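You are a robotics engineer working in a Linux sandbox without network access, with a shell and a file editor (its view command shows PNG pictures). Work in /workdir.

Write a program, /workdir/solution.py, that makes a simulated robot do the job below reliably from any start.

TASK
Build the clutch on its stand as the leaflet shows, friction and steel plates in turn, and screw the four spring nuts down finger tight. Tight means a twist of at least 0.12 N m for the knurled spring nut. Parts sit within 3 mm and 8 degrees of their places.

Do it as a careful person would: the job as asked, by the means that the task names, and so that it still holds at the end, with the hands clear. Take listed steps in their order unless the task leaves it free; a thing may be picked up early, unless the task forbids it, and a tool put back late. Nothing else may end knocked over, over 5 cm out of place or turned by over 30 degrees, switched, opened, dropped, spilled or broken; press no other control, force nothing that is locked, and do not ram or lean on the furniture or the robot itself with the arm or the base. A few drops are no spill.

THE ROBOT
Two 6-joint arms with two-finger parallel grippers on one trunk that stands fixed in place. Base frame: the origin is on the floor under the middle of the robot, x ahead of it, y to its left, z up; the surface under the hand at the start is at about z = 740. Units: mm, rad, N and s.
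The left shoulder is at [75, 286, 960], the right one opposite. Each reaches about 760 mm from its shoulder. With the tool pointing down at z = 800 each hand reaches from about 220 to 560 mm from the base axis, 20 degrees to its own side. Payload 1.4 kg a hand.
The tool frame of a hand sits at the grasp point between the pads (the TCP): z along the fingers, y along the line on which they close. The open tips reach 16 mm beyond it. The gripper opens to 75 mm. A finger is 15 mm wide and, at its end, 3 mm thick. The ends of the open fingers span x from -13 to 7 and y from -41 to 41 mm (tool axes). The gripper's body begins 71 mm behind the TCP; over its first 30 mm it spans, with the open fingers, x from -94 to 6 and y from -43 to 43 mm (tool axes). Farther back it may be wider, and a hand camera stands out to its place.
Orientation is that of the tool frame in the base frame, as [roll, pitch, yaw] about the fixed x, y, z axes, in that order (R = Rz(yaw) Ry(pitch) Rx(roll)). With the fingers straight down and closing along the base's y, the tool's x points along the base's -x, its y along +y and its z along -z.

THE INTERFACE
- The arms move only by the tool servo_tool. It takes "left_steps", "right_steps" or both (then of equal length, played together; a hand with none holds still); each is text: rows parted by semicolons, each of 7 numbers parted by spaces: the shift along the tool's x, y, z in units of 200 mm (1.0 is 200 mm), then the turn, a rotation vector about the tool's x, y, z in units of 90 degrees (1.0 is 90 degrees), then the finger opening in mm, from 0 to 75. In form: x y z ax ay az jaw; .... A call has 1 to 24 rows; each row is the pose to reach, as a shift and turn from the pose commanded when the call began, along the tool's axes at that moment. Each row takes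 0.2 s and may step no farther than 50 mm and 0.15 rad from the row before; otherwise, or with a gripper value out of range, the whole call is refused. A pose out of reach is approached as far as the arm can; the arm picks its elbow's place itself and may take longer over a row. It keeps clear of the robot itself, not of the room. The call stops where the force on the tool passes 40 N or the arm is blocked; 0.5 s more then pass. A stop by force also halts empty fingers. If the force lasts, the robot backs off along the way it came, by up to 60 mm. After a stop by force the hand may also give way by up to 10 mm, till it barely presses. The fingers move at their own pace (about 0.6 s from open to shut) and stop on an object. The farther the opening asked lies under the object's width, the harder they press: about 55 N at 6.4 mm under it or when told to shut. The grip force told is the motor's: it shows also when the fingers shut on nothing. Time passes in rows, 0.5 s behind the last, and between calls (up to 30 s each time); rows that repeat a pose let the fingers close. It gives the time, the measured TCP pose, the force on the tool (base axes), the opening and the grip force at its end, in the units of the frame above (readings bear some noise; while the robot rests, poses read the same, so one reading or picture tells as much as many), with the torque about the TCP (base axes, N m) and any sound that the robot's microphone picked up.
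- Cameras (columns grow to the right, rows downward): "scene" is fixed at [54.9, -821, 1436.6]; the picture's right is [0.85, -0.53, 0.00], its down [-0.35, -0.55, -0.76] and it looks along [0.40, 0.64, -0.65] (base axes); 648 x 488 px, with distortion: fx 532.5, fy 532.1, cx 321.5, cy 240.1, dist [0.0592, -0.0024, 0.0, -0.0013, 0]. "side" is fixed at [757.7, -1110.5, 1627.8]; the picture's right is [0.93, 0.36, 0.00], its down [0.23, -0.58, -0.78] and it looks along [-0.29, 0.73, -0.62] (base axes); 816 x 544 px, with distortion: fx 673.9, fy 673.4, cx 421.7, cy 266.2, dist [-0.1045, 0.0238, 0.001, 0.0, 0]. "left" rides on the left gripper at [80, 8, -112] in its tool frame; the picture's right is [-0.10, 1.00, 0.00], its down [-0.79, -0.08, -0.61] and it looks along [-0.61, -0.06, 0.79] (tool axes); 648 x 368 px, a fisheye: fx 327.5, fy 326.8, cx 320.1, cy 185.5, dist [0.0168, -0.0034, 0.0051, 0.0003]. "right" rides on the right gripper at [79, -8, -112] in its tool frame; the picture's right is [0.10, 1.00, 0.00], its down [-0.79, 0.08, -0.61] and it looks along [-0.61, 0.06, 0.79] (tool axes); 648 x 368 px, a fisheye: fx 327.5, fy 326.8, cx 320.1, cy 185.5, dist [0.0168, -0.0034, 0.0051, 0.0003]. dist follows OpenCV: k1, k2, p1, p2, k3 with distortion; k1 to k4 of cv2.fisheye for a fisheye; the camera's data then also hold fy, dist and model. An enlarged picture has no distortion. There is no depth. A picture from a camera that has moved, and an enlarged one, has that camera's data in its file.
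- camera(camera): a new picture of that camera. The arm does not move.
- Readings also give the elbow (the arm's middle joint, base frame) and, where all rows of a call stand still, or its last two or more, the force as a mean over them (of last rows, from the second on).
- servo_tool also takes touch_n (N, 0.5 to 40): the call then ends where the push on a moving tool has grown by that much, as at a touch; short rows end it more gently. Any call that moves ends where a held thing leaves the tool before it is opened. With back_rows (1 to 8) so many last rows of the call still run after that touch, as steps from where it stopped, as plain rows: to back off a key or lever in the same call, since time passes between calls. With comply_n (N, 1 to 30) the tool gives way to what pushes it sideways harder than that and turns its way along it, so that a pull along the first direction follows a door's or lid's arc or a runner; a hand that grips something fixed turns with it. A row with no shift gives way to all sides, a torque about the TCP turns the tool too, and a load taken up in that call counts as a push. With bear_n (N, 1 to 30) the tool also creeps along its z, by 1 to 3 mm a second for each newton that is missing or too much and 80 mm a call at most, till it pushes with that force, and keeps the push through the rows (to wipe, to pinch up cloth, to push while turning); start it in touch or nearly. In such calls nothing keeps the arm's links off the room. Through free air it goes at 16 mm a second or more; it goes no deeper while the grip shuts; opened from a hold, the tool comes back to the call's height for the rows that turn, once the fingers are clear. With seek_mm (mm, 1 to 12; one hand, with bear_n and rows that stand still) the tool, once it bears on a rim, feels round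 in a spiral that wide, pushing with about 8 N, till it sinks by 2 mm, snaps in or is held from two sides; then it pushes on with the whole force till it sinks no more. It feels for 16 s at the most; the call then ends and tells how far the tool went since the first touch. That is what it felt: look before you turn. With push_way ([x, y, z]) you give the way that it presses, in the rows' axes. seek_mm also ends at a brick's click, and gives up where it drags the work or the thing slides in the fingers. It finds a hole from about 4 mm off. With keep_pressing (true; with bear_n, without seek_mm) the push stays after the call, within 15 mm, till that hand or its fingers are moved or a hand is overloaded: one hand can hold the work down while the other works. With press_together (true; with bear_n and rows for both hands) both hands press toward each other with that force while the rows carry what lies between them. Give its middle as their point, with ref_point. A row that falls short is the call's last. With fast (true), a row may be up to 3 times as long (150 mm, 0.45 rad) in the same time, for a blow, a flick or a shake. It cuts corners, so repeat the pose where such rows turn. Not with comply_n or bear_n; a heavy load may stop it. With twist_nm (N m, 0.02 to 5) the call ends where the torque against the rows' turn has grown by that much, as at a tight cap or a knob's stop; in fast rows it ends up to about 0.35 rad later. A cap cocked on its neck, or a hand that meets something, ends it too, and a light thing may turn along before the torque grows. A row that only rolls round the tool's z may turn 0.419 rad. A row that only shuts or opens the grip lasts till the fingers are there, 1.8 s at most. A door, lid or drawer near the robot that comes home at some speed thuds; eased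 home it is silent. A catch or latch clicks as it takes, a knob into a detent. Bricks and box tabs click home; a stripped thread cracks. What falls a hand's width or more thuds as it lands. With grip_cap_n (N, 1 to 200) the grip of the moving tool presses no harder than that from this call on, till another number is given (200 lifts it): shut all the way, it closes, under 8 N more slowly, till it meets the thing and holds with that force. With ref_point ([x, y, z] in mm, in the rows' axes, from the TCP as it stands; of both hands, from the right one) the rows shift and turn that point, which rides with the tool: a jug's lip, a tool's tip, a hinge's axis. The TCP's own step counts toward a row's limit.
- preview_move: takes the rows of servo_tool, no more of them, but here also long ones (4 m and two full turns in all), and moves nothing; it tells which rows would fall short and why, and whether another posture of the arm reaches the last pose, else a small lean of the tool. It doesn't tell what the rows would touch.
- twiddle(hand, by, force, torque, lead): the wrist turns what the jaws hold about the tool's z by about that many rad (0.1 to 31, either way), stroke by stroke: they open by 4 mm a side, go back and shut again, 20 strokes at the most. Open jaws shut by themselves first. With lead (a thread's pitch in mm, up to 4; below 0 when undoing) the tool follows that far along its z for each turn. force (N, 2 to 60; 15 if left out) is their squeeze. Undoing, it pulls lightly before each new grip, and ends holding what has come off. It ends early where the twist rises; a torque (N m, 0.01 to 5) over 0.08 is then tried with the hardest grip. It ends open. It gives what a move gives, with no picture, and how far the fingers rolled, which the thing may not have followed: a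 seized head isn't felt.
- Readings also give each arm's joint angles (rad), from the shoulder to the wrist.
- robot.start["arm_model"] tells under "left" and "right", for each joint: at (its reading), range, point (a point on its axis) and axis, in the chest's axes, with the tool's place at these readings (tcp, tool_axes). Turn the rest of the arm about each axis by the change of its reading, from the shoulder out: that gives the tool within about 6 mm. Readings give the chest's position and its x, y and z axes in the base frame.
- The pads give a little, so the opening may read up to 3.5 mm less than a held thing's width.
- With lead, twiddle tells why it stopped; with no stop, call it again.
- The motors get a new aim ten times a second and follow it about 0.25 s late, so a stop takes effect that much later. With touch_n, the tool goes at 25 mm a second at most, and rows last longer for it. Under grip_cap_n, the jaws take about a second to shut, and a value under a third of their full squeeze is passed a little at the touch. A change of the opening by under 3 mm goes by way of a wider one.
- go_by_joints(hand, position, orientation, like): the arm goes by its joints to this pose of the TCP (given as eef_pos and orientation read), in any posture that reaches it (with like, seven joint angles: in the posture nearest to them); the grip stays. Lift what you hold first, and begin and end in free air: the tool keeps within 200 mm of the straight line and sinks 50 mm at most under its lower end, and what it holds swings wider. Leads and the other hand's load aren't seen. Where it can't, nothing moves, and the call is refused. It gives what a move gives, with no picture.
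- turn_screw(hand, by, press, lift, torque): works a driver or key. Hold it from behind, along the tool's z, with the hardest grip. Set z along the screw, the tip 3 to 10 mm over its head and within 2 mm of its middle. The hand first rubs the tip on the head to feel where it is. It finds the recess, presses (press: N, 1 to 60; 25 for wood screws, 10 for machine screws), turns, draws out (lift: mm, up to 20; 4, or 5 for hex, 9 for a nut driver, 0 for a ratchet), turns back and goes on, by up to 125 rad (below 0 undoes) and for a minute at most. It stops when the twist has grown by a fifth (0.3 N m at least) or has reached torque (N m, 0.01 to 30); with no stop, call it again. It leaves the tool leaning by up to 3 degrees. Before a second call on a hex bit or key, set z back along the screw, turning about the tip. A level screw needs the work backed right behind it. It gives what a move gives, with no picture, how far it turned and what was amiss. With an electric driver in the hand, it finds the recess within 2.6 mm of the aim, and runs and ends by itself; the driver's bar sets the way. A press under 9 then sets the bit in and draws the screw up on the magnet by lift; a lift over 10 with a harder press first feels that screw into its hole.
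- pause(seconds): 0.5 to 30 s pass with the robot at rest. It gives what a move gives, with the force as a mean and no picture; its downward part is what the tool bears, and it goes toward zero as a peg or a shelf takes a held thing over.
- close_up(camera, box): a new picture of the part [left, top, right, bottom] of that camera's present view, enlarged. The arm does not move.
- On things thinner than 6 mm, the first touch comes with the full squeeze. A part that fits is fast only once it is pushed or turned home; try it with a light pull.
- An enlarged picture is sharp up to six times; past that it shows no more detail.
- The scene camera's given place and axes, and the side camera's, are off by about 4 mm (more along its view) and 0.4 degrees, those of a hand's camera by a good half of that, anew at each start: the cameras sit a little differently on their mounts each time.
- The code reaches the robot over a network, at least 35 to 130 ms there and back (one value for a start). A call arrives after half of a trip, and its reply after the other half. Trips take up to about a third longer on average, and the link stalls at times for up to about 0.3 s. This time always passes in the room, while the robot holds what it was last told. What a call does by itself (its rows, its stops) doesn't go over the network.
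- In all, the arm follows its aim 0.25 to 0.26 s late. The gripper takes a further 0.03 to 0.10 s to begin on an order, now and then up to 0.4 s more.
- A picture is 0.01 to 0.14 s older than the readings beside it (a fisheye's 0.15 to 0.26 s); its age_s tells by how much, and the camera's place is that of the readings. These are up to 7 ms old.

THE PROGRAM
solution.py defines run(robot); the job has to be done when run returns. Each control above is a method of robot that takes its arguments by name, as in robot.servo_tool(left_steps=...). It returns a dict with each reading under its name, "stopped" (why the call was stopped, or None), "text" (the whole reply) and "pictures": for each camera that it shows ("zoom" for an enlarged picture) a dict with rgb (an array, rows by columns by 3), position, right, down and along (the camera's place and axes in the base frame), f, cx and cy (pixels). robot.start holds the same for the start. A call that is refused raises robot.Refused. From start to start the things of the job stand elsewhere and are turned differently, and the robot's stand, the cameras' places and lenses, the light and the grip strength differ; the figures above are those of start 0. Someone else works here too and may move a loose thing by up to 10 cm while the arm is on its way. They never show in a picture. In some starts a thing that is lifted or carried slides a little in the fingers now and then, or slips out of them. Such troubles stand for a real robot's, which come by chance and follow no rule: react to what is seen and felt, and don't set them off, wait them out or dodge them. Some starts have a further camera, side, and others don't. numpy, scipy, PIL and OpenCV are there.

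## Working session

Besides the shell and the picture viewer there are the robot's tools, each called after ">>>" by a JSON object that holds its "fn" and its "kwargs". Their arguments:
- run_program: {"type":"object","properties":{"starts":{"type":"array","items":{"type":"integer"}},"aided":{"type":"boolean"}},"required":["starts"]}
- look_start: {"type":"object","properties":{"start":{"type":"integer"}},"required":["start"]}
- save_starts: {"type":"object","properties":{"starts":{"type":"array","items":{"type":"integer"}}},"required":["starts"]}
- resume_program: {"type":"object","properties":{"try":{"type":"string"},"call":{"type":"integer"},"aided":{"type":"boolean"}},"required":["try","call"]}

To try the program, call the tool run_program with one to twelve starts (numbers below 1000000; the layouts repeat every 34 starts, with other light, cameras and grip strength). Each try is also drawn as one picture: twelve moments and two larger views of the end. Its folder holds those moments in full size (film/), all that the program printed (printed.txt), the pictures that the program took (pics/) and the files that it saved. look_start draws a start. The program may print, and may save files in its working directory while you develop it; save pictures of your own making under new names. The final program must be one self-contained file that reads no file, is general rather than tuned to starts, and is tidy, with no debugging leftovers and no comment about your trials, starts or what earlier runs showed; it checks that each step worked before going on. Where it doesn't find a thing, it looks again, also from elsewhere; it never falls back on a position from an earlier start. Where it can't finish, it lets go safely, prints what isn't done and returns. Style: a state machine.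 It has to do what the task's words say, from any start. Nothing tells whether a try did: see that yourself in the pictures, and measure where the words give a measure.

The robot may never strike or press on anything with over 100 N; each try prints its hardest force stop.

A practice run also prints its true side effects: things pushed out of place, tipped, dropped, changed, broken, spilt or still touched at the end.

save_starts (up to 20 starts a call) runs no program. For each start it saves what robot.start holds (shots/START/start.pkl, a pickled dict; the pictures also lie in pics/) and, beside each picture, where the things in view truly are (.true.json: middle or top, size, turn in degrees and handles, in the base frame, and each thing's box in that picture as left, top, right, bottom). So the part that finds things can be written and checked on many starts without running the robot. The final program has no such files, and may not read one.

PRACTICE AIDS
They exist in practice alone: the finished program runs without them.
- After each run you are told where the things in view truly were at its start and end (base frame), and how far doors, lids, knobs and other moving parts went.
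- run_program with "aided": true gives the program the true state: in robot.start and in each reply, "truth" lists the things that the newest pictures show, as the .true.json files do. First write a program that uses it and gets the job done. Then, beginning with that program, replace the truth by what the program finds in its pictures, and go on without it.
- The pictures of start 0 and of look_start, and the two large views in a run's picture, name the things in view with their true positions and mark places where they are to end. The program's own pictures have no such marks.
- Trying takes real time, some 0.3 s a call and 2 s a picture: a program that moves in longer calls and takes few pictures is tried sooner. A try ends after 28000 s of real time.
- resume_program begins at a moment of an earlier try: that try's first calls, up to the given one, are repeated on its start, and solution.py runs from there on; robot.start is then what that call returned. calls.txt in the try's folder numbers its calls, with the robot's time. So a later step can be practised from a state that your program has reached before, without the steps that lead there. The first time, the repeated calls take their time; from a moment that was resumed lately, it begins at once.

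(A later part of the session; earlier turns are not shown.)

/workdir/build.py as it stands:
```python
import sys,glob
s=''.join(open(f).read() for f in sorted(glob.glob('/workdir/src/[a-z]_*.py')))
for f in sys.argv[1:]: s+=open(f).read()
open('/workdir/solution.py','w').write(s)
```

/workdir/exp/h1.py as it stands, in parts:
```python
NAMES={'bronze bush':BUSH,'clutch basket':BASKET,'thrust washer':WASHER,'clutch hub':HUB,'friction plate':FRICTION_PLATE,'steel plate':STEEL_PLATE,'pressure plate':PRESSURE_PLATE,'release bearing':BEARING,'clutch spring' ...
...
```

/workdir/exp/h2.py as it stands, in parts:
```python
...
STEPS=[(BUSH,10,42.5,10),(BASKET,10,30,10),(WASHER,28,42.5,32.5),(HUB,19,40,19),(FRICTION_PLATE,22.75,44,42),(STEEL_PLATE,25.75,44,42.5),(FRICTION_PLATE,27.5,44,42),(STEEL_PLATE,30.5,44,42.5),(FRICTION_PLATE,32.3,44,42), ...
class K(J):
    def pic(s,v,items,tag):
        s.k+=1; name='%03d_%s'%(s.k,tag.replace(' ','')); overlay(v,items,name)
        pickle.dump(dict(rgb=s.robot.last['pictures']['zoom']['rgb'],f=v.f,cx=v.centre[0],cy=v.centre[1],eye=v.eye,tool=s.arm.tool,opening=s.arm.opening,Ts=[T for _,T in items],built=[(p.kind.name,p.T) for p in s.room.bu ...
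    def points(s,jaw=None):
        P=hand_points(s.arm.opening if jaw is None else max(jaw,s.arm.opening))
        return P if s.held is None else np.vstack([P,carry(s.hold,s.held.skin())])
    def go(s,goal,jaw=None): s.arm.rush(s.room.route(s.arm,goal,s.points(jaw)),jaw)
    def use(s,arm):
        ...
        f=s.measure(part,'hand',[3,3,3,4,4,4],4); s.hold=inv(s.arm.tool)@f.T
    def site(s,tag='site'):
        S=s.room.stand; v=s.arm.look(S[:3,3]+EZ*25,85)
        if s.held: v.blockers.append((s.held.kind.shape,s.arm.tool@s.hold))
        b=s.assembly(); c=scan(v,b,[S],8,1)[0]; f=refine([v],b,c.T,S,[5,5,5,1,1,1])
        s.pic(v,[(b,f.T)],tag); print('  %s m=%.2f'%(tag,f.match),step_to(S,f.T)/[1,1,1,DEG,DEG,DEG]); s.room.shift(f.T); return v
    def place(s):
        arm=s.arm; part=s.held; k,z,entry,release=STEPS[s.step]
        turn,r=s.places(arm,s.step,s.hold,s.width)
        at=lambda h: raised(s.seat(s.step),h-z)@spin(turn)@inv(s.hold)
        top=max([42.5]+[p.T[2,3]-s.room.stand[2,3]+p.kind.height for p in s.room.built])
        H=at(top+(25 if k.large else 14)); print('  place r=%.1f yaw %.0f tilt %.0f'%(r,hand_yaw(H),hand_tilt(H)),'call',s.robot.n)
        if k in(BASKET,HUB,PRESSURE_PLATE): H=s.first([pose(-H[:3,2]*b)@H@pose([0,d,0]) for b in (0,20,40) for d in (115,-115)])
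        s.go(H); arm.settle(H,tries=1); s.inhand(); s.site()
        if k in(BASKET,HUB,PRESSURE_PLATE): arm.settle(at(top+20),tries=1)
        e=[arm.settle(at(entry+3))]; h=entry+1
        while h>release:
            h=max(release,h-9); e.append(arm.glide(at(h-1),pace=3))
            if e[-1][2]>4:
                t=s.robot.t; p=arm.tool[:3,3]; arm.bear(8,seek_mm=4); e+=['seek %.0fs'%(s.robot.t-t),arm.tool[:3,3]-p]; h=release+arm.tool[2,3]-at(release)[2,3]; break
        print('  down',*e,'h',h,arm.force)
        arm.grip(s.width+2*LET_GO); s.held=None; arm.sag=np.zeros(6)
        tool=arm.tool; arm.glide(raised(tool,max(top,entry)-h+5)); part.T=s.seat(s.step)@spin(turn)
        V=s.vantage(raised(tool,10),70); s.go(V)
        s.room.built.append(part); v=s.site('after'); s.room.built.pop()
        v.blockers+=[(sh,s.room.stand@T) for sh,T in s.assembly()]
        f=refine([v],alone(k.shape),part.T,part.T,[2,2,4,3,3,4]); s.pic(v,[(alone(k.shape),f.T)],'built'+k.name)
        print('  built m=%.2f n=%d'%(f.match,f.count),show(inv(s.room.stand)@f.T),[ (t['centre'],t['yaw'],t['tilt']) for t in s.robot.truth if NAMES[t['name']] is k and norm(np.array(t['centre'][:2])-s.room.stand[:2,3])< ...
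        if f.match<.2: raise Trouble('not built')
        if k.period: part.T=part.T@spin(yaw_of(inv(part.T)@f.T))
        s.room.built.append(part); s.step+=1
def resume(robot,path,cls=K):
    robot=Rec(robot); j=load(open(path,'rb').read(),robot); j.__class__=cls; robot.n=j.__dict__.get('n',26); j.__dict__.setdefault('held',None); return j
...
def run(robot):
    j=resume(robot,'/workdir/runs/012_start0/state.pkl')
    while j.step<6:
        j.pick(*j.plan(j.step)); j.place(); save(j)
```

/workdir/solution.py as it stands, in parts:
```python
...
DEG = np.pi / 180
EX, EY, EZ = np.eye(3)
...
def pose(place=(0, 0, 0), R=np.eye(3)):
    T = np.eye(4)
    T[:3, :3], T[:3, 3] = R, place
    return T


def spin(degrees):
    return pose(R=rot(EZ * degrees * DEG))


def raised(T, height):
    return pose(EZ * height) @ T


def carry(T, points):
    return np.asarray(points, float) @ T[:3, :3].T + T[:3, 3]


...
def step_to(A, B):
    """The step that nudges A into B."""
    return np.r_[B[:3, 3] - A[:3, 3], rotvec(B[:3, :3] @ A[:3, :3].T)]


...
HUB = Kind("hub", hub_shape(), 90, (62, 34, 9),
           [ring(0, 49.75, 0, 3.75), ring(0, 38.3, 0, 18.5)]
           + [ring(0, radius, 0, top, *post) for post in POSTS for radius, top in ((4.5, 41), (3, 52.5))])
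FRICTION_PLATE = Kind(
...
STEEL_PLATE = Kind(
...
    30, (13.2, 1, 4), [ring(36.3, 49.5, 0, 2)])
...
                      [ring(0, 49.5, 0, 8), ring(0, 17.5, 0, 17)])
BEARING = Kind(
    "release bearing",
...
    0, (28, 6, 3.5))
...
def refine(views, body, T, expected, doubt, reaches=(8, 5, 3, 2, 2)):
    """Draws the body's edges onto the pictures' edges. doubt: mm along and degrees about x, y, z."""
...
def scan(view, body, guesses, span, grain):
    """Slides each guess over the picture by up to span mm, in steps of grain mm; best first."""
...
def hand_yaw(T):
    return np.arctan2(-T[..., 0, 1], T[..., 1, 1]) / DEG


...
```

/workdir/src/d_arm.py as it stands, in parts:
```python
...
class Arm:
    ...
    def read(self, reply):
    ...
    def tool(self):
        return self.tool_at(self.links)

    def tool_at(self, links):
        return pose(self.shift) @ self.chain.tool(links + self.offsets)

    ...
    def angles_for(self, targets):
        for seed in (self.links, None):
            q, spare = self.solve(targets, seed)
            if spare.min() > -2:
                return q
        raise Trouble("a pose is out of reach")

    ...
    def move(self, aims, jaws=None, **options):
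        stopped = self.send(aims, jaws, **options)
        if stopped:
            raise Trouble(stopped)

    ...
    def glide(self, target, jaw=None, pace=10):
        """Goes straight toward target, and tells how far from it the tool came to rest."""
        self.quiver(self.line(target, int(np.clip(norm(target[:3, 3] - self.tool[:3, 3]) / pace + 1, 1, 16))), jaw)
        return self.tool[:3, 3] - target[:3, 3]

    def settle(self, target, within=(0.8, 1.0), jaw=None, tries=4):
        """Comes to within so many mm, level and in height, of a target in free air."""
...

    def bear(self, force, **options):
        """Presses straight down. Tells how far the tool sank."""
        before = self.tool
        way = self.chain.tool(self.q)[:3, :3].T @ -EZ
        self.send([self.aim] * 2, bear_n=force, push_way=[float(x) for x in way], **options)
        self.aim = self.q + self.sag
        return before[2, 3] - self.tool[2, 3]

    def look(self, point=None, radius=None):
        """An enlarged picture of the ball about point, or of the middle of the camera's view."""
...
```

>>> {"fn": "resume_program", "kwargs": {"try": "018_start0", "call": 71, "aided": true}}

```text
start 0: the program ran to its end; ended at 138 s after 4 calls; force stops 0; side effects: cl basket is still touched; picture: runs/019_start0/film.png
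truly, at the start (base frame, mm): bronze bush middle [540.0, -20.0, 759.0], turned -179.0 degrees; clutch basket middle [357.0, 105.0, 764.0], turned -90.0 degrees; thrust washer middle [313.0, 2.0, 758.0], turned -90.0 degrees; clutch hub middle [295.0, -331.0, 776.0], turned 158.0 degrees; friction plate middle [513.0, 105.0, 758.0], turned -90.0 degrees; steel plate middle [513.0, -470.0, 758.0], turned -90.0 degrees; friction plate middle [513.0, 250.0, 758.0], turned -90.0 degrees; steel plate middle [357.0, -470.0, 758.0], turned -90.0 degrees; friction plate middle [357.0, 250.0, 758.0], turned -90.0 degrees; pressure plate middle [542.0, -334.0, 759.0], turned 31.0 degrees; release bearing middle [247.0, -58.0, 744.0], turned 67.0 degrees; clutch spring middle [240.0, 56.0, 750.0], turned -15.0 degrees; clutch spring middle [434.0, -346.0, 760.0], turned -107.0 degrees; clutch spring middle [416.0, -311.0, 760.0], turned -122.0 degrees; clutch spring middle [437.0, -245.0, 760.0], turned 157.0 degrees; lifter pin middle [418.0, -388.0, 760.0], turned 16.0 degrees
truly, at the end (base frame, mm): bronze bush middle [500.0, -110.0, 785.0], turned 176.0 degrees; clutch basket middle [504.0, -109.0, 809.0], turned -120.0 degrees; thrust washer middle [313.0, 2.0, 758.0], turned -90.0 degrees; clutch hub middle [295.0, -331.0, 776.0], turned 158.0 degrees; friction plate middle [513.0, 105.0, 758.0], turned -90.0 degrees; steel plate middle [513.0, -470.0, 758.0], turned -90.0 degrees; friction plate middle [513.0, 250.0, 758.0], turned -90.0 degrees; steel plate middle [357.0, -470.0, 758.0], turned -90.0 degrees; friction plate middle [357.0, 250.0, 758.0], turned -90.0 degrees; pressure plate middle [542.0, -334.0, 759.0], turned 31.0 degrees; release bearing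 middle [247.0, -58.0, 744.0], turned 67.0 degrees; clutch spring middle [240.0, 56.0, 750.0], turned -15.0 degrees; clutch spring middle [434.0, -346.0, 760.0], turned -107.0 degrees; clutch spring middle [416.0, -311.0, 760.0], turned -122.0 degrees; clutch spring middle [437.0, -245.0, 760.0], turned 157.0 degrees; lifter pin middle [418.0, -388.0, 760.0], turned 16.0 degrees
[502.0, -108.4, 821.2] [{'name': 'clutch basket', 'centre': [504.0, -109.0, 809.0], 'size': [117.0, 117.0, 29.0], 'yaw': -120.0, 'tilt': 1, 'foot_top_z': [793.0, 824.0]}]
['t: 137.6', 'right_eef_pos: [500.6, -106.9, 819.5]', 'right_orientation: [3.103, 0.323, -2.663]', 'right_ft_force: [-3.3, -2.9, 4.2]', 'right_mean force: [-1.09, -0.42, 5.21]', 'right_ft_torque: [-0.01, 0.08, 0.01]', 'right_opening: 30.9', 'right_gripper_force: 53.7', 'right_joint angles: [0.398, 0.798, 0.0, 1.349, 0.677, 1.506, -0.075]', 'right_elbow: [253.9, -221.9, 1144.9]', "right joints allow a turn about the tool's z of: [2.094, -1.92]", 'the right tool went since the first touch: [-0.8, 0.5, -0.2]']
[{'name': 'clutch basket', 'centre': [504.0, -109.0, 809.0], 'size': [117.0, 117.0, 29.0], 'yaw': -120.0, 'tilt': 1, 'foot_top_z': [793.0, 824.0]}]
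```

```bash
cd /workdir && python3 - <<'E'
s=open('src/d_arm.py').read()
s=s.replace('''    def bear(self''','''    def nodded(self, links, height):
        """The link angles after the shoulder alone has raised the tool by height."""
        reach = norm(self.tool_at(links)[:2, 3] - self.chain.points[0, :2]) - 20
        return links - np.eye(6)[1] * height / reach

    def dip(self, depth):
        """Lowers the tool by the shoulder alone, so that friction holds the other joints where they are."""
        before = self.tool[2, 3]
        first = self.aim + np.eye(6)[1] * self.FRICTION[1]
        self.move(np.linspace(first, self.nodded(first, -depth), 5))
        return before - self.tool[2, 3]

    def bear(self''')
open('src/d_arm.py','w').write(s)
s=open('exp/h2.py').read()
a=s.index("        e=[arm.settle(at(entry+3))]"); b=s.index("        print('  down',*e")
s=s[:a]+'''        gate=GATE[k]; bias=np.zeros(3)
        for attempt in range(3):
            for i in range(6):
                P=arm.tool_at(arm.nodded(arm.angles_for([pose(bias)@at(gate)])[0],3.5)); arm.settle(P,(9,9),tries=1)
                if i==0: arm.settle(P,(1,1.5),tries=2)
                s.site('align',[1.5,1.5,1,.3,.3,.5],70 if k.large else 60)
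                N=arm.tool_at(arm.nodded(arm.links,at(gate)[2,3]-arm.tool[2,3])); m=step_to(pose(bias)@at(gate)@s.hold,N@s.hold)/[1,1,1,DEG,DEG,DEG]
                gap=arm.tool[2,3]-at(gate)[2,3]; print('    miss',m,'gap %.1f'%gap,s.true(k))
                if norm(m[:2])<0.6 and gap>1: break
            if release>gate-2:
                h=release; e=[]; break
            d=arm.dip(gap+7); print('    dip %.1f gap %.1f'%(d,gap),arm.force); s.site('dipped',[1.5,1.5,1,.3,.3,.5],70); h=gate+arm.tool[2,3]-at(gate)[2,3]; print('    h %.1f'%h,s.true(k)); e=[]
            if h<gate-2: break
            arm.glide(raised(arm.tool,5)); bias=(1.2 if attempt==0 else -1.2)*carry(spin(hand_yaw(P)),EX)
        if h>release+1:
            e.append(arm.glide(at(release-1),pace=4)); h=release-1+e[-1][2]
'''+s[b:]
s=s.replace("def site(s,tag='site'):","def true(s,k): return [ (t['centre'],t['yaw'],t['tilt']) for t in s.robot.truth if NAMES[t['name']] is k and norm(np.array(t['centre'][:2])-s.room.stand[:2,3])<60][-1:]\n    def site(s,tag='site',doubt=[5,5,5,1,1,1],radius=85):")
s=s.replace("v=s.arm.look(S[:3,3]+EZ*25,85)","v=s.arm.look(S[:3,3]+EZ*25,radius)").replace("c=scan(v,b,[S],8,1)[0]; f=refine([v],b,c.T,S,[5,5,5,1,1,1])","c=scan(v,b,[S],1.6*doubt[0],.7)[0]; f=refine([v],b,c.T,S,doubt)")
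s=s.replace("class K(J):","GATE={BUSH:39,BASKET:28.5,WASHER:39,HUB:30,FRICTION_PLATE:38.5,STEEL_PLATE:39,PRESSURE_PLATE:71.3,BEARING:52.3,SPRING:71.3}\nclass K(J):")
s=s.replace("j=resume(robot,'/workdir/runs/012_start0/state.pkl')","j=resume(robot,'/workdir/runs/018_start0/s51.pkl')")
open('exp/h2.py','w').write(s)
E
python3 build.py exp/dev.py exp/h1.py exp/h2.py && python3 -c "import ast;ast.parse(open('solution.py').read())"; ls runs/018_start0/*.pkl
```

```text
runs/018_start0/s51.pkl
```

>>> {"fn": "resume_program", "kwargs": {"try": "018_start0", "call": 51, "aided": true}}

```text
start 0: the program crashed; ended at 183 s after 67 calls; force stops 0; side effects: none; picture: runs/020_start0/film.png
truly, at the start (base frame, mm): bronze bush middle [540.0, -20.0, 759.0], turned -179.0 degrees; clutch basket middle [357.0, 105.0, 764.0], turned -90.0 degrees; thrust washer middle [313.0, 2.0, 758.0], turned -90.0 degrees; clutch hub middle [295.0, -331.0, 776.0], turned 158.0 degrees; friction plate middle [513.0, 105.0, 758.0], turned -90.0 degrees; steel plate middle [513.0, -470.0, 758.0], turned -90.0 degrees; friction plate middle [513.0, 250.0, 758.0], turned -90.0 degrees; steel plate middle [357.0, -470.0, 758.0], turned -90.0 degrees; friction plate middle [357.0, 250.0, 758.0], turned -90.0 degrees; pressure plate middle [542.0, -334.0, 759.0], turned 31.0 degrees; release bearing middle [247.0, -58.0, 744.0], turned 67.0 degrees; clutch spring middle [240.0, 56.0, 750.0], turned -15.0 degrees; clutch spring middle [434.0, -346.0, 760.0], turned -107.0 degrees; clutch spring middle [416.0, -311.0, 760.0], turned -122.0 degrees; clutch spring middle [437.0, -245.0, 760.0], turned 157.0 degrees; lifter pin middle [418.0, -388.0, 760.0],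 turned 16.0 degrees
truly, at the end (base frame, mm): bronze bush middle [500.0, -110.0, 785.0], turned -180.0 degrees; clutch basket middle [500.0, -109.0, 790.0], turned -120.0 degrees; thrust washer middle [499.0, -110.0, 795.0], turned -100.0 degrees; clutch hub middle [295.0, -332.0, 776.0], turned 158.0 degrees; friction plate middle [512.0, 105.0, 758.0], turned -90.0 degrees; steel plate middle [513.0, -470.0, 758.0], turned -90.0 degrees; friction plate middle [512.0, 250.0, 758.0], turned -90.0 degrees; steel plate middle [357.0, -470.0, 758.0], turned -90.0 degrees; friction plate middle [355.0, 250.0, 758.0], turned -90.0 degrees; pressure plate middle [542.0, -334.0, 759.0], turned 31.0 degrees; release bearing middle [247.0, -58.0, 744.0], turned 67.0 degrees; clutch spring middle [240.0, 56.0, 750.0], turned -15.0 degrees; clutch spring middle [434.0, -346.0, 760.0], turned -107.0 degrees; clutch spring middle [416.0, -311.0, 760.0], turned -122.0 degrees; clutch spring middle [437.0, -245.0, 760.0], turned 157.0 degrees; lifter pin middle [418.0, -388.0, 760.0], turned 16.0 degrees
2 -0.  -0.2 -0.1]
    miss [-1.7  1.   0.  -0.1  0.4 -0. ] gap 3.7 [([499.0, -109.0, 813.0], -120.0, 1)]
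  align m=0.33 [ 0.8 -1.   0.   0.  -0.  -0.1]
    miss [-0.2  1.   0.  -0.1  0.   0.2] gap 4.6 [([501.0, -108.0, 814.0], -120.0, 1)]
  align m=0.33 [-0.2  0.6  0.   0.2 -0.1  0. ]
    miss [ 0.5 -0.9  0.  -0.1  0.  -0.1] gap 2.9 [([501.0, -110.0, 812.0], -120.0, 1)]
    dip 7.1 gap 2.9 [-0.8 -0.4 -3.3]
  dipped m=0.35 [-0.2 -0.6 -0.3 -0.2 -0.   0. ]
    h 24.6 [([500.0, -110.0, 805.0], -120.0, 1)]
  down [0.9 1.2 2.8] h 11.829373395485732 [ 0.7  0.6 -3.2]
  after m=0.34 [ 1.   0.7 -0.6 -0.5  0.4 -0.1]
  built m=0.36 n=1094 [  -0.2   -0.1   10.2   -0.4   -0.2 -120. ] [([501.0, -109.0, 790.0], -120.0, 0)]
2 thrust washer right yaw 46 tilt 15 call 88
  see m=0.37 [-2.4  2.4 -1.2  0.6  0.3 -3.4]
  down [0.9 0.2 1.2] [ 0.6 -1.  -1.3] shut [ 0.3 -0.8 -1.4] 30.9 54.5
  lift [-0.  -2.2  0.5] [-0.3  0.2 -0.4]
  hand m=0.44 [ 0.9  0.1 -0.8  0.3  0.6 -0. ]
  place r=11.6 yaw 31 tilt 16 call 98
  hand m=0.42 [ 0.1  0.  -0.1  0.1  0.  -0. ]
  site m=0.31 [-0.9 -0.7 -0.3 -0.1  0.   0. ]
  align m=0.28 [-0.1  0.3  0.3 -0.  -0.   0.1]
    miss [-1.7 -0.6  0.   0.  -0.  -0.1] gap 1.2 [([498.0, -110.0, 808.0], -101.0, 1)]
  align m=0.28 [-0.5  1.6  0.2  0.  -0.   0.1]
    miss [ 0.6 -1.5  0.   0.1 -0.  -0.3] gap 3.8 [([501.0, -111.0, 811.0], -101.0, 1)]
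  align m=0.28 [ 0.2 -1.   0.  -0.  -0.  -0.1]
    miss [ 0.8  0.4  0.   0.  -0.1  0.2] gap 0.4 [([500.0, -109.0, 807.0], -101.0, 1)]
  align m=0.28 [-0.5 -0.5 -0.1 -0.   0.   0. ]
    miss [ 0.2  0.4  0.   0.   0.  -0.2] gap 4.8 [([500.0, -109.0, 811.0], -101.0, 1)]
    dip 10.5 gap 4.8 [ 0.2 -0.6 -1.2]
  dipped m=0.28 [ 0.4  0.3 -0.1 -0.  -0.   0. ]
    h 33.4 [([498.0, -110.0, 801.0], -101.0, 0)]
  down h 33.40921212714534 [ 0.2 -0.6 -1.2]
  after m=0.34 [-0.2 -0.4 -0.5  0.2  0.1 -0.1]
  built m=0.00 n=0 [  -0.1   -0.2   27.4   -0.1    0.  -105. ] [([499.0, -110.0, 795.0], -100.0, 0)]
Traceback (most recent call last):
  File "solution.py", line 1073, in run
    j.pick(*j.plan(j.step)); j.place(); save(j)
                             ~~~~~~~^^
  File "solution.py", line 1064, in place
    if f.match<.2: raise Trouble('not built')
                   ^^^^^^^^^^^^^^^^^^^^^^^^^^
<run_path>.Trouble: not built
```

```bash
cd /workdir; head -c 4500 runs/020_start0/printed.txt
```

```text
1 basket right yaw 61 tilt 15 call 51
  see m=0.30 [-1.7  3.1  0.2  0.6  0.3 -0.1]
  down [-0.3  1.7 -0.2] [1.6 2.6 0.8] shut [1.  3.  0.9] 30.7 54.4
  lift [ -3.6  -4.  -15.8] [ 1.5  2.  -3.8]
  hand m=0.29 [-0.7  0.5  0.5  0.9  0.3  0.1]
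  place r=13.6 yaw 30 tilt 15 call 63
  hand m=0.28 [-0.   0.  -0.1  0.  -0.   0. ]
  site m=0.47 [ 1.3  2.2 -0.   0.8  0.5 -0.1]
  align m=0.32 [-1.8 -1.9  0.9  0.  -0.2  0.3]
    miss [ 2.   1.5  0.  -0.2  0.2 -0.3] gap 2.3 [([503.0, -108.0, 811.0], -120.0, 1)]
  align m=0.32 [ 0.1  0.4  0.7 -0.  -0.1 -0.1]
    miss [ 1.  -0.4  0.   0.2 -0.1  0. ] gap 0.9 [([501.0, -110.0, 810.0], -120.0, 1)]
  align m=0.32 [-0.5  1.2 -0.2  0.  -0.2  0.2]
    miss [-0.8 -0.5  0.   0.1  0.2 -0.1] gap 3.2 [([500.0, -110.0, 812.0], -120.0, 1)]
  align m=0.33 [-0.1 -0.6  0.2 -0.  -0.2 -0.1]
    miss [-1.7  1.   0.  -0.1  0.4 -0. ] gap 3.7 [([499.0, -109.0, 813.0], -120.0, 1)]
  align m=0.33 [ 0.8 -1.   0.   0.  -0.  -0.1]
    miss [-0.2  1.   0.  -0.1  0.   0.2] gap 4.6 [([501.0, -108.0, 814.0], -120.0, 1)]
  align m=0.33 [-0.2  0.6  0.   0.2 -0.1  0. ]
    miss [ 0.5 -0.9  0.  -0.1  0.  -0.1] gap 2.9 [([501.0, -110.0, 812.0], -120.0, 1)]
    dip 7.1 gap 2.9 [-0.8 -0.4 -3.3]
  dipped m=0.35 [-0.2 -0.6 -0.3 -0.2 -0.   0. ]
    h 24.6 [([500.0, -110.0, 805.0], -120.0, 1)]
  down [0.9 1.2 2.8] h 11.829373395485732 [ 0.7  0.6 -3.2]
  after m=0.34 [ 1.   0.7 -0.6 -0.5  0.4 -0.1]
  built m=0.36 n=1094 [  -0.2   -0.1   10.2   -0.4   -0.2 -120. ] [([501.0, -109.0, 790.0], -120.0, 0)]
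2 thrust washer right yaw 46 tilt 15 call 88
  see m=0.37 [-2.4  2.4 -1.2  0.6  0.3 -3.4]
  down [0.9 0.2 1.2] [ 0.6 -1.  -1.3] shut [ 0.3 -0.8 -1.4] 30.9 54.5
  lift [-0.  -2.2  0.5] [-0.3  0.2 -0.4]
  hand m=0.44 [ 0.9  0.1 -0.8  0.3  0.6 -0. ]
  place r=11.6 yaw 31 tilt 16 call 98
  hand m=0.42 [ 0.1  0.  -0.1  0.1  0.  -0. ]
  site m=0.31 [-0.9 -0.7 -0.3 -0.1  0.   0. ]
  align m=0.28 [-0.1  0.3  0.3 -0.  -0.   0.1]
    miss [-1.7 -0.6  0.   0.  -0.  -0.1] gap 1.2 [([498.0, -110.0, 808.0], -101.0, 1)]
  align m=0.28 [-0.5  1.6  0.2  0.  -0.   0.1]
    miss [ 0.6 -1.5  0.   0.1 -0.  -0.3] gap 3.8 [([501.0, -111.0, 811.0], -101.0, 1)]
  align m=0.28 [ 0.2 -1.   0.  -0.  -0.  -0.1]
    miss [ 0.8  0.4  0.   0.  -0.1  0.2] gap 0.4 [([500.0, -109.0, 807.0], -101.0, 1)]
  align m=0.28 [-0.5 -0.5 -0.1 -0.   0.   0. ]
    miss [ 0.2  0.4  0.   0.   0.  -0.2] gap 4.8 [([500.0, -109.0, 811.0], -101.0, 1)]
    dip 10.5 gap 4.8 [ 0.2 -0.6 -1.2]
  dipped m=0.28 [ 0.4  0.3 -0.1 -0.  -0.   0. ]
    h 33.4 [([498.0, -110.0, 801.0], -101.0, 0)]
  down h 33.40921212714534 [ 0.2 -0.6 -1.2]
  after m=0.34 [-0.2 -0.4 -0.5  0.2  0.1 -0.1]
  built m=0.00 n=0 [  -0.1   -0.2   27.4   -0.1    0.  -105. ] [([499.0, -110.0, 795.0], -100.0, 0)]
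Traceback (most recent call last):
  File "solution.py", line 1073, in run
    j.pick(*j.plan(j.step)); j.place(); save(j)
                             ~~~~~~~^^
  File "solution.py", line 1064, in place
    if f.match<.2: raise Trouble('not built')
                   ^^^^^^^^^^^^^^^^^^^^^^^^^^
<run_path>.Trouble: not built
```

```bash
cd /workdir; ls; wc -l src/*.py exp/dev.py exp/h1.py exp/h2.py; cat src/a_geometry.py src/b_shapes.py
```

```text
base.py
build.py
exp
lib.py
mock.py
pics
runs
sheet.py
shots
solution.py
src
start0
tr.py
v
  129 src/a_geometry.py
  185 src/b_shapes.py
  155 src/c_vision.py
  196 src/d_arm.py
  144 src/e_room.py
   56 src/f_plan.py
   37 exp/dev.py
   47 exp/h1.py
  124 exp/h2.py
 1073 total
import cv2
import numpy as np
from numpy.linalg import inv, norm
from scipy.optimize import least_squares
from scipy.spatial import ConvexHull
from scipy.spatial.transform import Rotation

# ---------------------------------------------------------------------------
# Geometry. Lengths are in mm; poses are 4 x 4 matrices in the base frame.
# ---------------------------------------------------------------------------

DEG = np.pi / 180
EX, EY, EZ = np.eye(3)


def unit(v):
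    return v / np.maximum(norm(v, axis=-1, keepdims=True), 1e-12)


def rot(vector):
    return Rotation.from_rotvec(np.array(vector, float)).as_matrix()


def rotvec(R):
    return Rotation.from_matrix(np.array(R)).as_rotvec()


def pose(place=(0, 0, 0), R=np.eye(3)):
    T = np.eye(4)
    T[:3, :3], T[:3, 3] = R, place
    return T


def spin(degrees):
    return pose(R=rot(EZ * degrees * DEG))


def raised(T, height):
    return pose(EZ * height) @ T


def carry(T, points):
    return np.asarray(points, float) @ T[:3, :3].T + T[:3, 3]


def nudged(T, step):
    """T shifted by step[:3] and turned about its own origin by step[3:]."""
    return pose(T[:3, 3] + step[:3], rot(step[3:]) @ T[:3, :3])


def step_to(A, B):
    """The step that nudges A into B."""
    return np.r_[B[:3, 3] - A[:3, 3], rotvec(B[:3, :3] @ A[:3, :3].T)]


def yaw_of(T):
    return np.arctan2(T[1, 0] - T[0, 1], T[0, 0] + T[1, 1]) / DEG


def tilt_of(T):
    return np.arccos(np.clip(T[2, 2], -1, 1)) / DEG


def wrap(angle, period=360):
    return (angle + period / 2) % period - period / 2


def hand_pose(place, yaw=0, tilt=0, lean=0):
    """Fingers down; tilt swings the tips away from the camera, about the closing line."""
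    R = rot(EZ * yaw * DEG) @ rot(-EY * tilt * DEG) @ rot(EX * lean * DEG)
    return pose(place, R @ np.diag([-1.0, 1, -1]))


class Chain:
    """Kinematics of one arm, for many joint vectors at once."""

    JOINTS = [0, 1, 3, 4, 5, 6]

    def __init__(self, model, chest):
        self.zero = np.array(model["at"])[self.JOINTS]
        self.low, self.high = np.array(model["range"])[self.JOINTS].T
        self.points = np.array(model["point"])[self.JOINTS] + chest
        self.axes = unit(np.array(model["axis"])[self.JOINTS])
        self.home = pose(np.array(model["tcp"]) + chest, rot(rotvec(np.array(model["tool_axes"]).T)))
        self.twists = np.zeros((6, 4, 4))
        for twist, axis, point in zip(self.twists, self.axes, self.points):
            twist[:3, :3] = np.cross(np.eye(3), axis)
            twist[:3, 3] = np.cross(point, axis)

    def frames(self, q):
        """Tool poses, and a point and the direction of each joint's axis."""
        turn = (np.atleast_2d(q) - self.zero)[..., None, None]
        links = np.eye(4) + np.sin(turn) * self.twists + (1 - np.cos(turn)) * (self.twists @ self.twists)
        for j in range(1, 6):
            links[:, j] = links[:, j - 1] @ links[:, j]
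        points = np.einsum("njab,jb->nja", links[..., :3, :3], self.points) + links[..., :3, 3]
        axes = np.einsum("njab,jb->nja", links[..., :3, :3], self.axes)
        return links[:, 5] @ self.home, points, axes

    def tool(self, q):
        T = self.frames(q)[0]
        return T if np.ndim(q) > 1 else T[0]

    def guess(self, targets):
        wrist = targets[:, :3, 3] - 190 * targets[:, :3, 2] - self.points[0]
        q = np.tile([0, 0.6, 1.2, 1.3, np.pi / 2, 0], (len(targets), 1))
        q[:, 0] = np.arctan2(wrist[:, 1], wrist[:, 0])
        heading = np.arctan2(-targets[:, 0, 1], targets[:, 1, 1])
        q[:, 5] = np.clip(wrap(q[:, 0] - heading, 2 * np.pi), self.low[5], self.high[5])
        return q

    def solve(self, targets, seed=None):
        """Joint vectors for the tool poses, and which of them reach their pose."""
        q = self.guess(targets) if seed is None else np.array(np.broadcast_to(seed, (len(targets), 6)))
        todo = np.arange(len(q))
        for _ in range(40):
            T, points, axes = self.frames(q[todo])
            turn = rotvec(targets[todo, :3, :3] @ T[:, :3, :3].transpose(0, 2, 1))
            error = np.c_[targets[todo, :3, 3] - T[:, :3, 3], 200 * turn]
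            J = np.concatenate([np.cross(axes, T[:, None, :3, 3] - points), 200 * axes], 2)
            step = np.linalg.solve(J @ J.transpose(0, 2, 1) + 9 * np.eye(6), J @ error[..., None])[..., 0]
            step /= np.maximum(1, np.abs(step).max(1, keepdims=True) / 0.35)
            q[todo] = np.clip(q[todo] + step, self.low, self.high)
            todo = todo[np.abs(error).max(1) > 0.02]
            if not len(todo):
                break
        reached = np.ones(len(q), bool)
        reached[todo] = False
        return q, reached


# ---------------------------------------------------------------------------
# Shapes: what each thing looks like, as rings and convex blocks about its z.
# ---------------------------------------------------------------------------

def ring(inner, outer, bottom, top, x=0, y=0):
    return x, y, inner, outer, bottom, top


def tube(inner, outer, bottom, top, chamfer, countersink):
    """Two rings that make one with its outer and inner rims broken."""
    low = max(chamfer, countersink)
    return [ring(inner, outer, bottom + low, top - low), ring(inner + countersink, outer - chamfer, bottom, top)]


def block(*layers):
    """Corners of a convex block from its rectangles (z, x from, x to, half width in y)."""
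    return np.array([(x, y, z) for z, x0, x1, w in layers for x in (x0, x1) for y in (-w, w)], float)


def around(count, corners, first=0):
    return [carry(spin(first + 360 * k / count), corners) for k in range(count)]


class Shape:
    """Gives the edges that an eye sees of a solid, and tells what the solid hides."""

    SKIN = 0.15

    def __init__(self, rings=(), blocks=(), circles=(), lines=(), spacing=2.0):
        self.rings, self.spacing = np.array(rings, float).reshape(-1, 6), spacing
        circles, lines, faces = list(circles), list(lines), []
        for x, y, inner, outer, bottom, top in self.rings:
            circles += [(x, y, r, z) for r in (inner, outer) if r for z in (bottom, top)]
        for corners in blocks:
            hull = ConvexHull(corners)
            faces.append(np.unique(hull.equations.round(5), axis=0))
            for i, j in np.ndindex(hull.neighbors.shape):
                k = hull.neighbors[i, j]
                if k > i and hull.equations[i, :3] @ hull.equations[k, :3] < 0.97:
                    lines.append(corners[np.delete(hull.simplices[i], j)])
        most = max(map(len, faces), default=1)
        self.faces = np.array([np.resize(f, (most, 4)) for f in faces]).reshape(-1, most, 4)
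        pieces = [self.circle(*c) for c in circles] + [self.line(*ends) for ends in lines]
        self.creases = np.vstack(pieces)

    def circle(self, x, y, radius, z):
        a = np.linspace(0, 2 * np.pi, int(2 * np.pi * radius / self.spacing) + 4, endpoint=False)
        c, s, o = np.cos(a), np.sin(a), 0 * a
        return np.c_[x + radius * c, y + radius * s, z + o, -s, c, o]

    def line(self, a, b):
        a, b = np.array(a, float), np.array(b, float)
        count = int(round(norm(b - a) / self.spacing))
        along = (np.arange(count)[:, None] + 0.5) / max(count, 1)
        return np.c_[a + along * (b - a), np.tile(unit(b - a), (count, 1))]

    def edges(self, eye):
        """Points and tangents of the edges in view of the eye, in the shape's frame."""
        pieces = [self.creases]
        for x, y, _, radius, bottom, top in self.rings:
            dx, dy = eye[:2] - (x, y)
            if np.hypot(dx, dy) > 1.05 * radius:
                for side in (-1, 1):
                    a = np.arctan2(dy, dx) + side * np.arccos(radius / np.hypot(dx, dy))
                    foot = x + radius * np.cos(a), y + radius * np.sin(a)
                    pieces.append(self.line((*foot, bottom), (*foot, top)))
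        edges = np.vstack(pieces)
        edges = edges[~self.hides(eye, edges[:, :3])]
        return edges[:, :3], edges[:, 3:]

    def hides(self, eye, points, skin=SKIN):
        """Which points the solid, shrunk by skin, hides from the eye."""
        way = eye - points + 1e-7
        x, y, inner, outer, bottom, top = self.rings.T[..., None]
        px, py, flat = points[:, 0] - x, points[:, 1] - y, (way[:, :2] ** 2).sum(1)
        nearest = -(px * way[:, 0] + py * way[:, 1]) / flat
        miss = px ** 2 + py ** 2 - nearest ** 2 * flat
        wall = np.sqrt(np.maximum((outer - skin) ** 2 - miss, 0) / flat)
        bore = np.sqrt(np.maximum((inner > 0) * (inner + skin) ** 2 - miss, 0) / flat)
        a, b = (bottom + skin - points[:, 2]) / way[:, 2], (top - skin - points[:, 2]) / way[:, 2]
        enter = np.maximum(np.maximum(np.minimum(a, b), nearest - wall), 0)
        leave = np.minimum(np.minimum(np.maximum(a, b), nearest + wall), 1)
        hidden = ((leave > enter) & ((enter < nearest - bore) | (leave > nearest + bore))).any(0)
        if len(self.faces):
            rate = self.faces[..., :3] @ way.T
            cross = -(self.faces[..., :3] @ points.T + self.faces[..., 3:] + skin) / rate
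            enter = np.where(rate < 0, cross, 0).max(1)
            hidden |= (np.where(rate > 0, cross, 1).min(1) > np.maximum(enter, 0)).any(0)
        return hidden


def finger_shape():
    """The finger on the tool's +y side as the hand camera sees it, with its pad at y = 0."""
    layers = [(15.5, -2.25, 6, 2.55), (13, -7.25, 6.5, 2.75), (0, -19, 6.5, 5), (-12, -25.5, 6.5, 7),
              (-30, -38.5, 6.5, 14.5), (-48, -50.5, 6.5, 22)]
    corners = [np.array([(x, y, z) for x in (x0, x1) for y in (0, t)], float) for z, x0, x1, t in layers]
    pairs = list(zip(corners, corners[1:]))
    shape = Shape(blocks=[np.vstack(pair) for pair in pairs], spacing=1)
    lines = [(a[3], b[3]) for a, b in pairs] + [(a[0], b[0]) for a, b in pairs[:4]]
    lines += [corners[0][ends] for ends in ([2, 3], [0, 2], [0, 1])]
    shape.creases = np.vstack([shape.line(*ends) for ends in lines])
    return shape


def basket_shape():
    def half(side):
        layers = (8.1, 0, 0), (26.5, 0, 0), (29, 2.5, 1.5)
        return np.array([(x, side * y, z) for z, cut, thin in layers for x, y in (
            (51.4 + thin, 0), (55.15, 0), (49.7 + thin + cut / 5, 13.4 - cut), (53.15 + cut / 5, 14.1 - cut))])
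    rivets = [(33.1 * np.cos(a), 33.1 * np.sin(a), 4, 8.6) for a in np.arange(8) * np.pi / 4]
    return Shape([ring(13.5, 58.8, 0, 5.3), ring(13.5, 16, 5.3, 18.3), ring(16, 54.9, 5.3, 8.1)],
                 around(8, half(1), 22.5) + around(8, half(-1), 22.5), rivets, spacing=2.5)


def hub_shape():
    posts = [ring(0, *size, *post) for post in POSTS for size in ((4.5, 16.5, 40.75), (3, 42.25, 52.25))]
    teeth = around(12, block((3.75, 33, 38.3, 3.75), (14.75, 33, 38.3, 3.75), (18.5, 33, 35, 0.3)))
    square = around(4, [(6.5, -6.5, 16.5), (6.5, 6.5, 16.5)])
    return Shape([ring(0, 49.75, 0, 3.75), ring(32, 34, 3.75, 18.5), ring(0, 32, 3.75, 16.5)] + posts,
                 teeth, lines=square, spacing=2.5)


def pressure_plate_shape():
    return Shape([ring(9, 49.2, 0, 7), ring(14.9, 17.4, 7, 16.9), ring(9, 14.9, 7, 12.1)],
                 around(4, block((7, 30.1, 46.4, 1.25), (8.2, 30.1, 46.4, 1.25))),
                 [(*post, 5.3, 7) for post in POSTS])


class Kind:
    """A sort of part. Its origin is the middle of its underside.

    period: the turn in degrees after which it looks alike, 0 if it is round.
    bulk: rings that enclose it. grip: the width there, the height of the pinch, and how
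    far the fingertips reach below the pinch.
    """

    def __init__(self, name, shape, period, grip, bulk=None):
        self.name, self.shape, self.period = name, shape, period
        self.width, self.pinch, self.reach = grip
        self.bulk = shape.rings if bulk is None else np.array(bulk, float)
        self.radius, self.height = self.bulk[:, 3].max(), self.bulk[:, 5].max()
        self.large = self.radius > 30


POSTS = [(18.75, 18.75), (18.75, -18.75), (-18.75, 18.75), (-18.75, -18.75)]
FINGER = finger_shape()
PALM = Shape(blocks=[block((-100, -94, 10, 75), (-53, -94, 10, 75))])
STAND = Shape(
    [ring(0, 20.8, 0, 10), ring(0, 8.4, 10, 29.7)],
    [block((-12, -60.65, 60.65, 60.65), (0, -59.85, 59.85, 59.85)),
     block((29.7, -5.9, 5.9, 5.9), (38.6, -5.9, 5.9, 5.9), (42.5, -3.1, 3.1, 3.1))],
    spacing=3)
BUSH = Kind("bush", Shape(tube(8.9, 12.06, 0, 18.1, 1, 0.7), spacing=1), 0, (24, 11, 6))
BASKET = Kind("basket", basket_shape(), 45, (32, 14, 5),
              [ring(0, 58.5, 0, 9), ring(0, 16, 0, 18.3), ring(51, 55.2, 0, 29)])
WASHER = Kind("thrust washer", Shape([ring(9, 16, 0, 1.9)], spacing=1), 0, (32, 1, 4))
HUB = Kind("hub", hub_shape(), 90, (62, 34, 9),
           [ring(0, 49.75, 0, 3.75), ring(0, 38.3, 0, 18.5)]
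           + [ring(0, radius, 0, top, *post) for post in POSTS for radius, top in ((4.5, 41), (3, 52.5))])
FRICTION_PLATE = Kind(
    "friction plate", Shape([ring(39.8, 49.5, 0, 3)], around(8, block((0.7, 48.5, 54.9, 6), (2.5, 48.5, 54.9, 6)))),
    45, (9.75, 1.5, 4), [ring(39.8, 55, 0, 3)])
STEEL_PLATE = Kind(
    "steel plate", Shape([ring(39.4, 49.4, 0, 1.6)], around(12, block((0, 36.2, 39.7, 4.7), (1.6, 36.2, 39.7, 4.7)), 15)),
    30, (13.2, 1, 4), [ring(36.3, 49.5, 0, 2)])
PRESSURE_PLATE = Kind("pressure plate", pressure_plate_shape(), 90, (35, 13, 5),
                      [ring(0, 49.5, 0, 8), ring(0, 17.5, 0, 17)])
BEARING = Kind(
    "release bearing",
    Shape(tube(6.05, 14, 0, 8, 0.35, 0.4), circles=[(0, 0, r, z) for r in (8.25, 12) for z in (0, 8)], spacing=1),
    0, (28, 6, 3.5))
SPRING = Kind("spring", Shape([ring(5.45, 7.3, 0.7, 19.3)], spacing=0.8), 0, (14.6, 14, 5.5), [ring(0, 7.3, 0, 20)])
NUT = Kind("spring nut", Shape(tube(2.6, 8, 0, 11.8, 0.6, 0.6), spacing=0.8), 0, (16, 7.5, 5))
PIN = Kind("lifter pin", Shape([ring(0, 5.65, 0, 10.2), ring(0, 9, 10.2, 18.3)], spacing=0.8), 0, (18, 15, 4))


def alone(shape):
    return [(shape, np.eye(4))]


def fingers(opening):
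    side = pose(EY * opening / 2)
    return [(FINGER, side), (FINGER, np.diag([1.0, -1, 1, 1]) @ side)]
```

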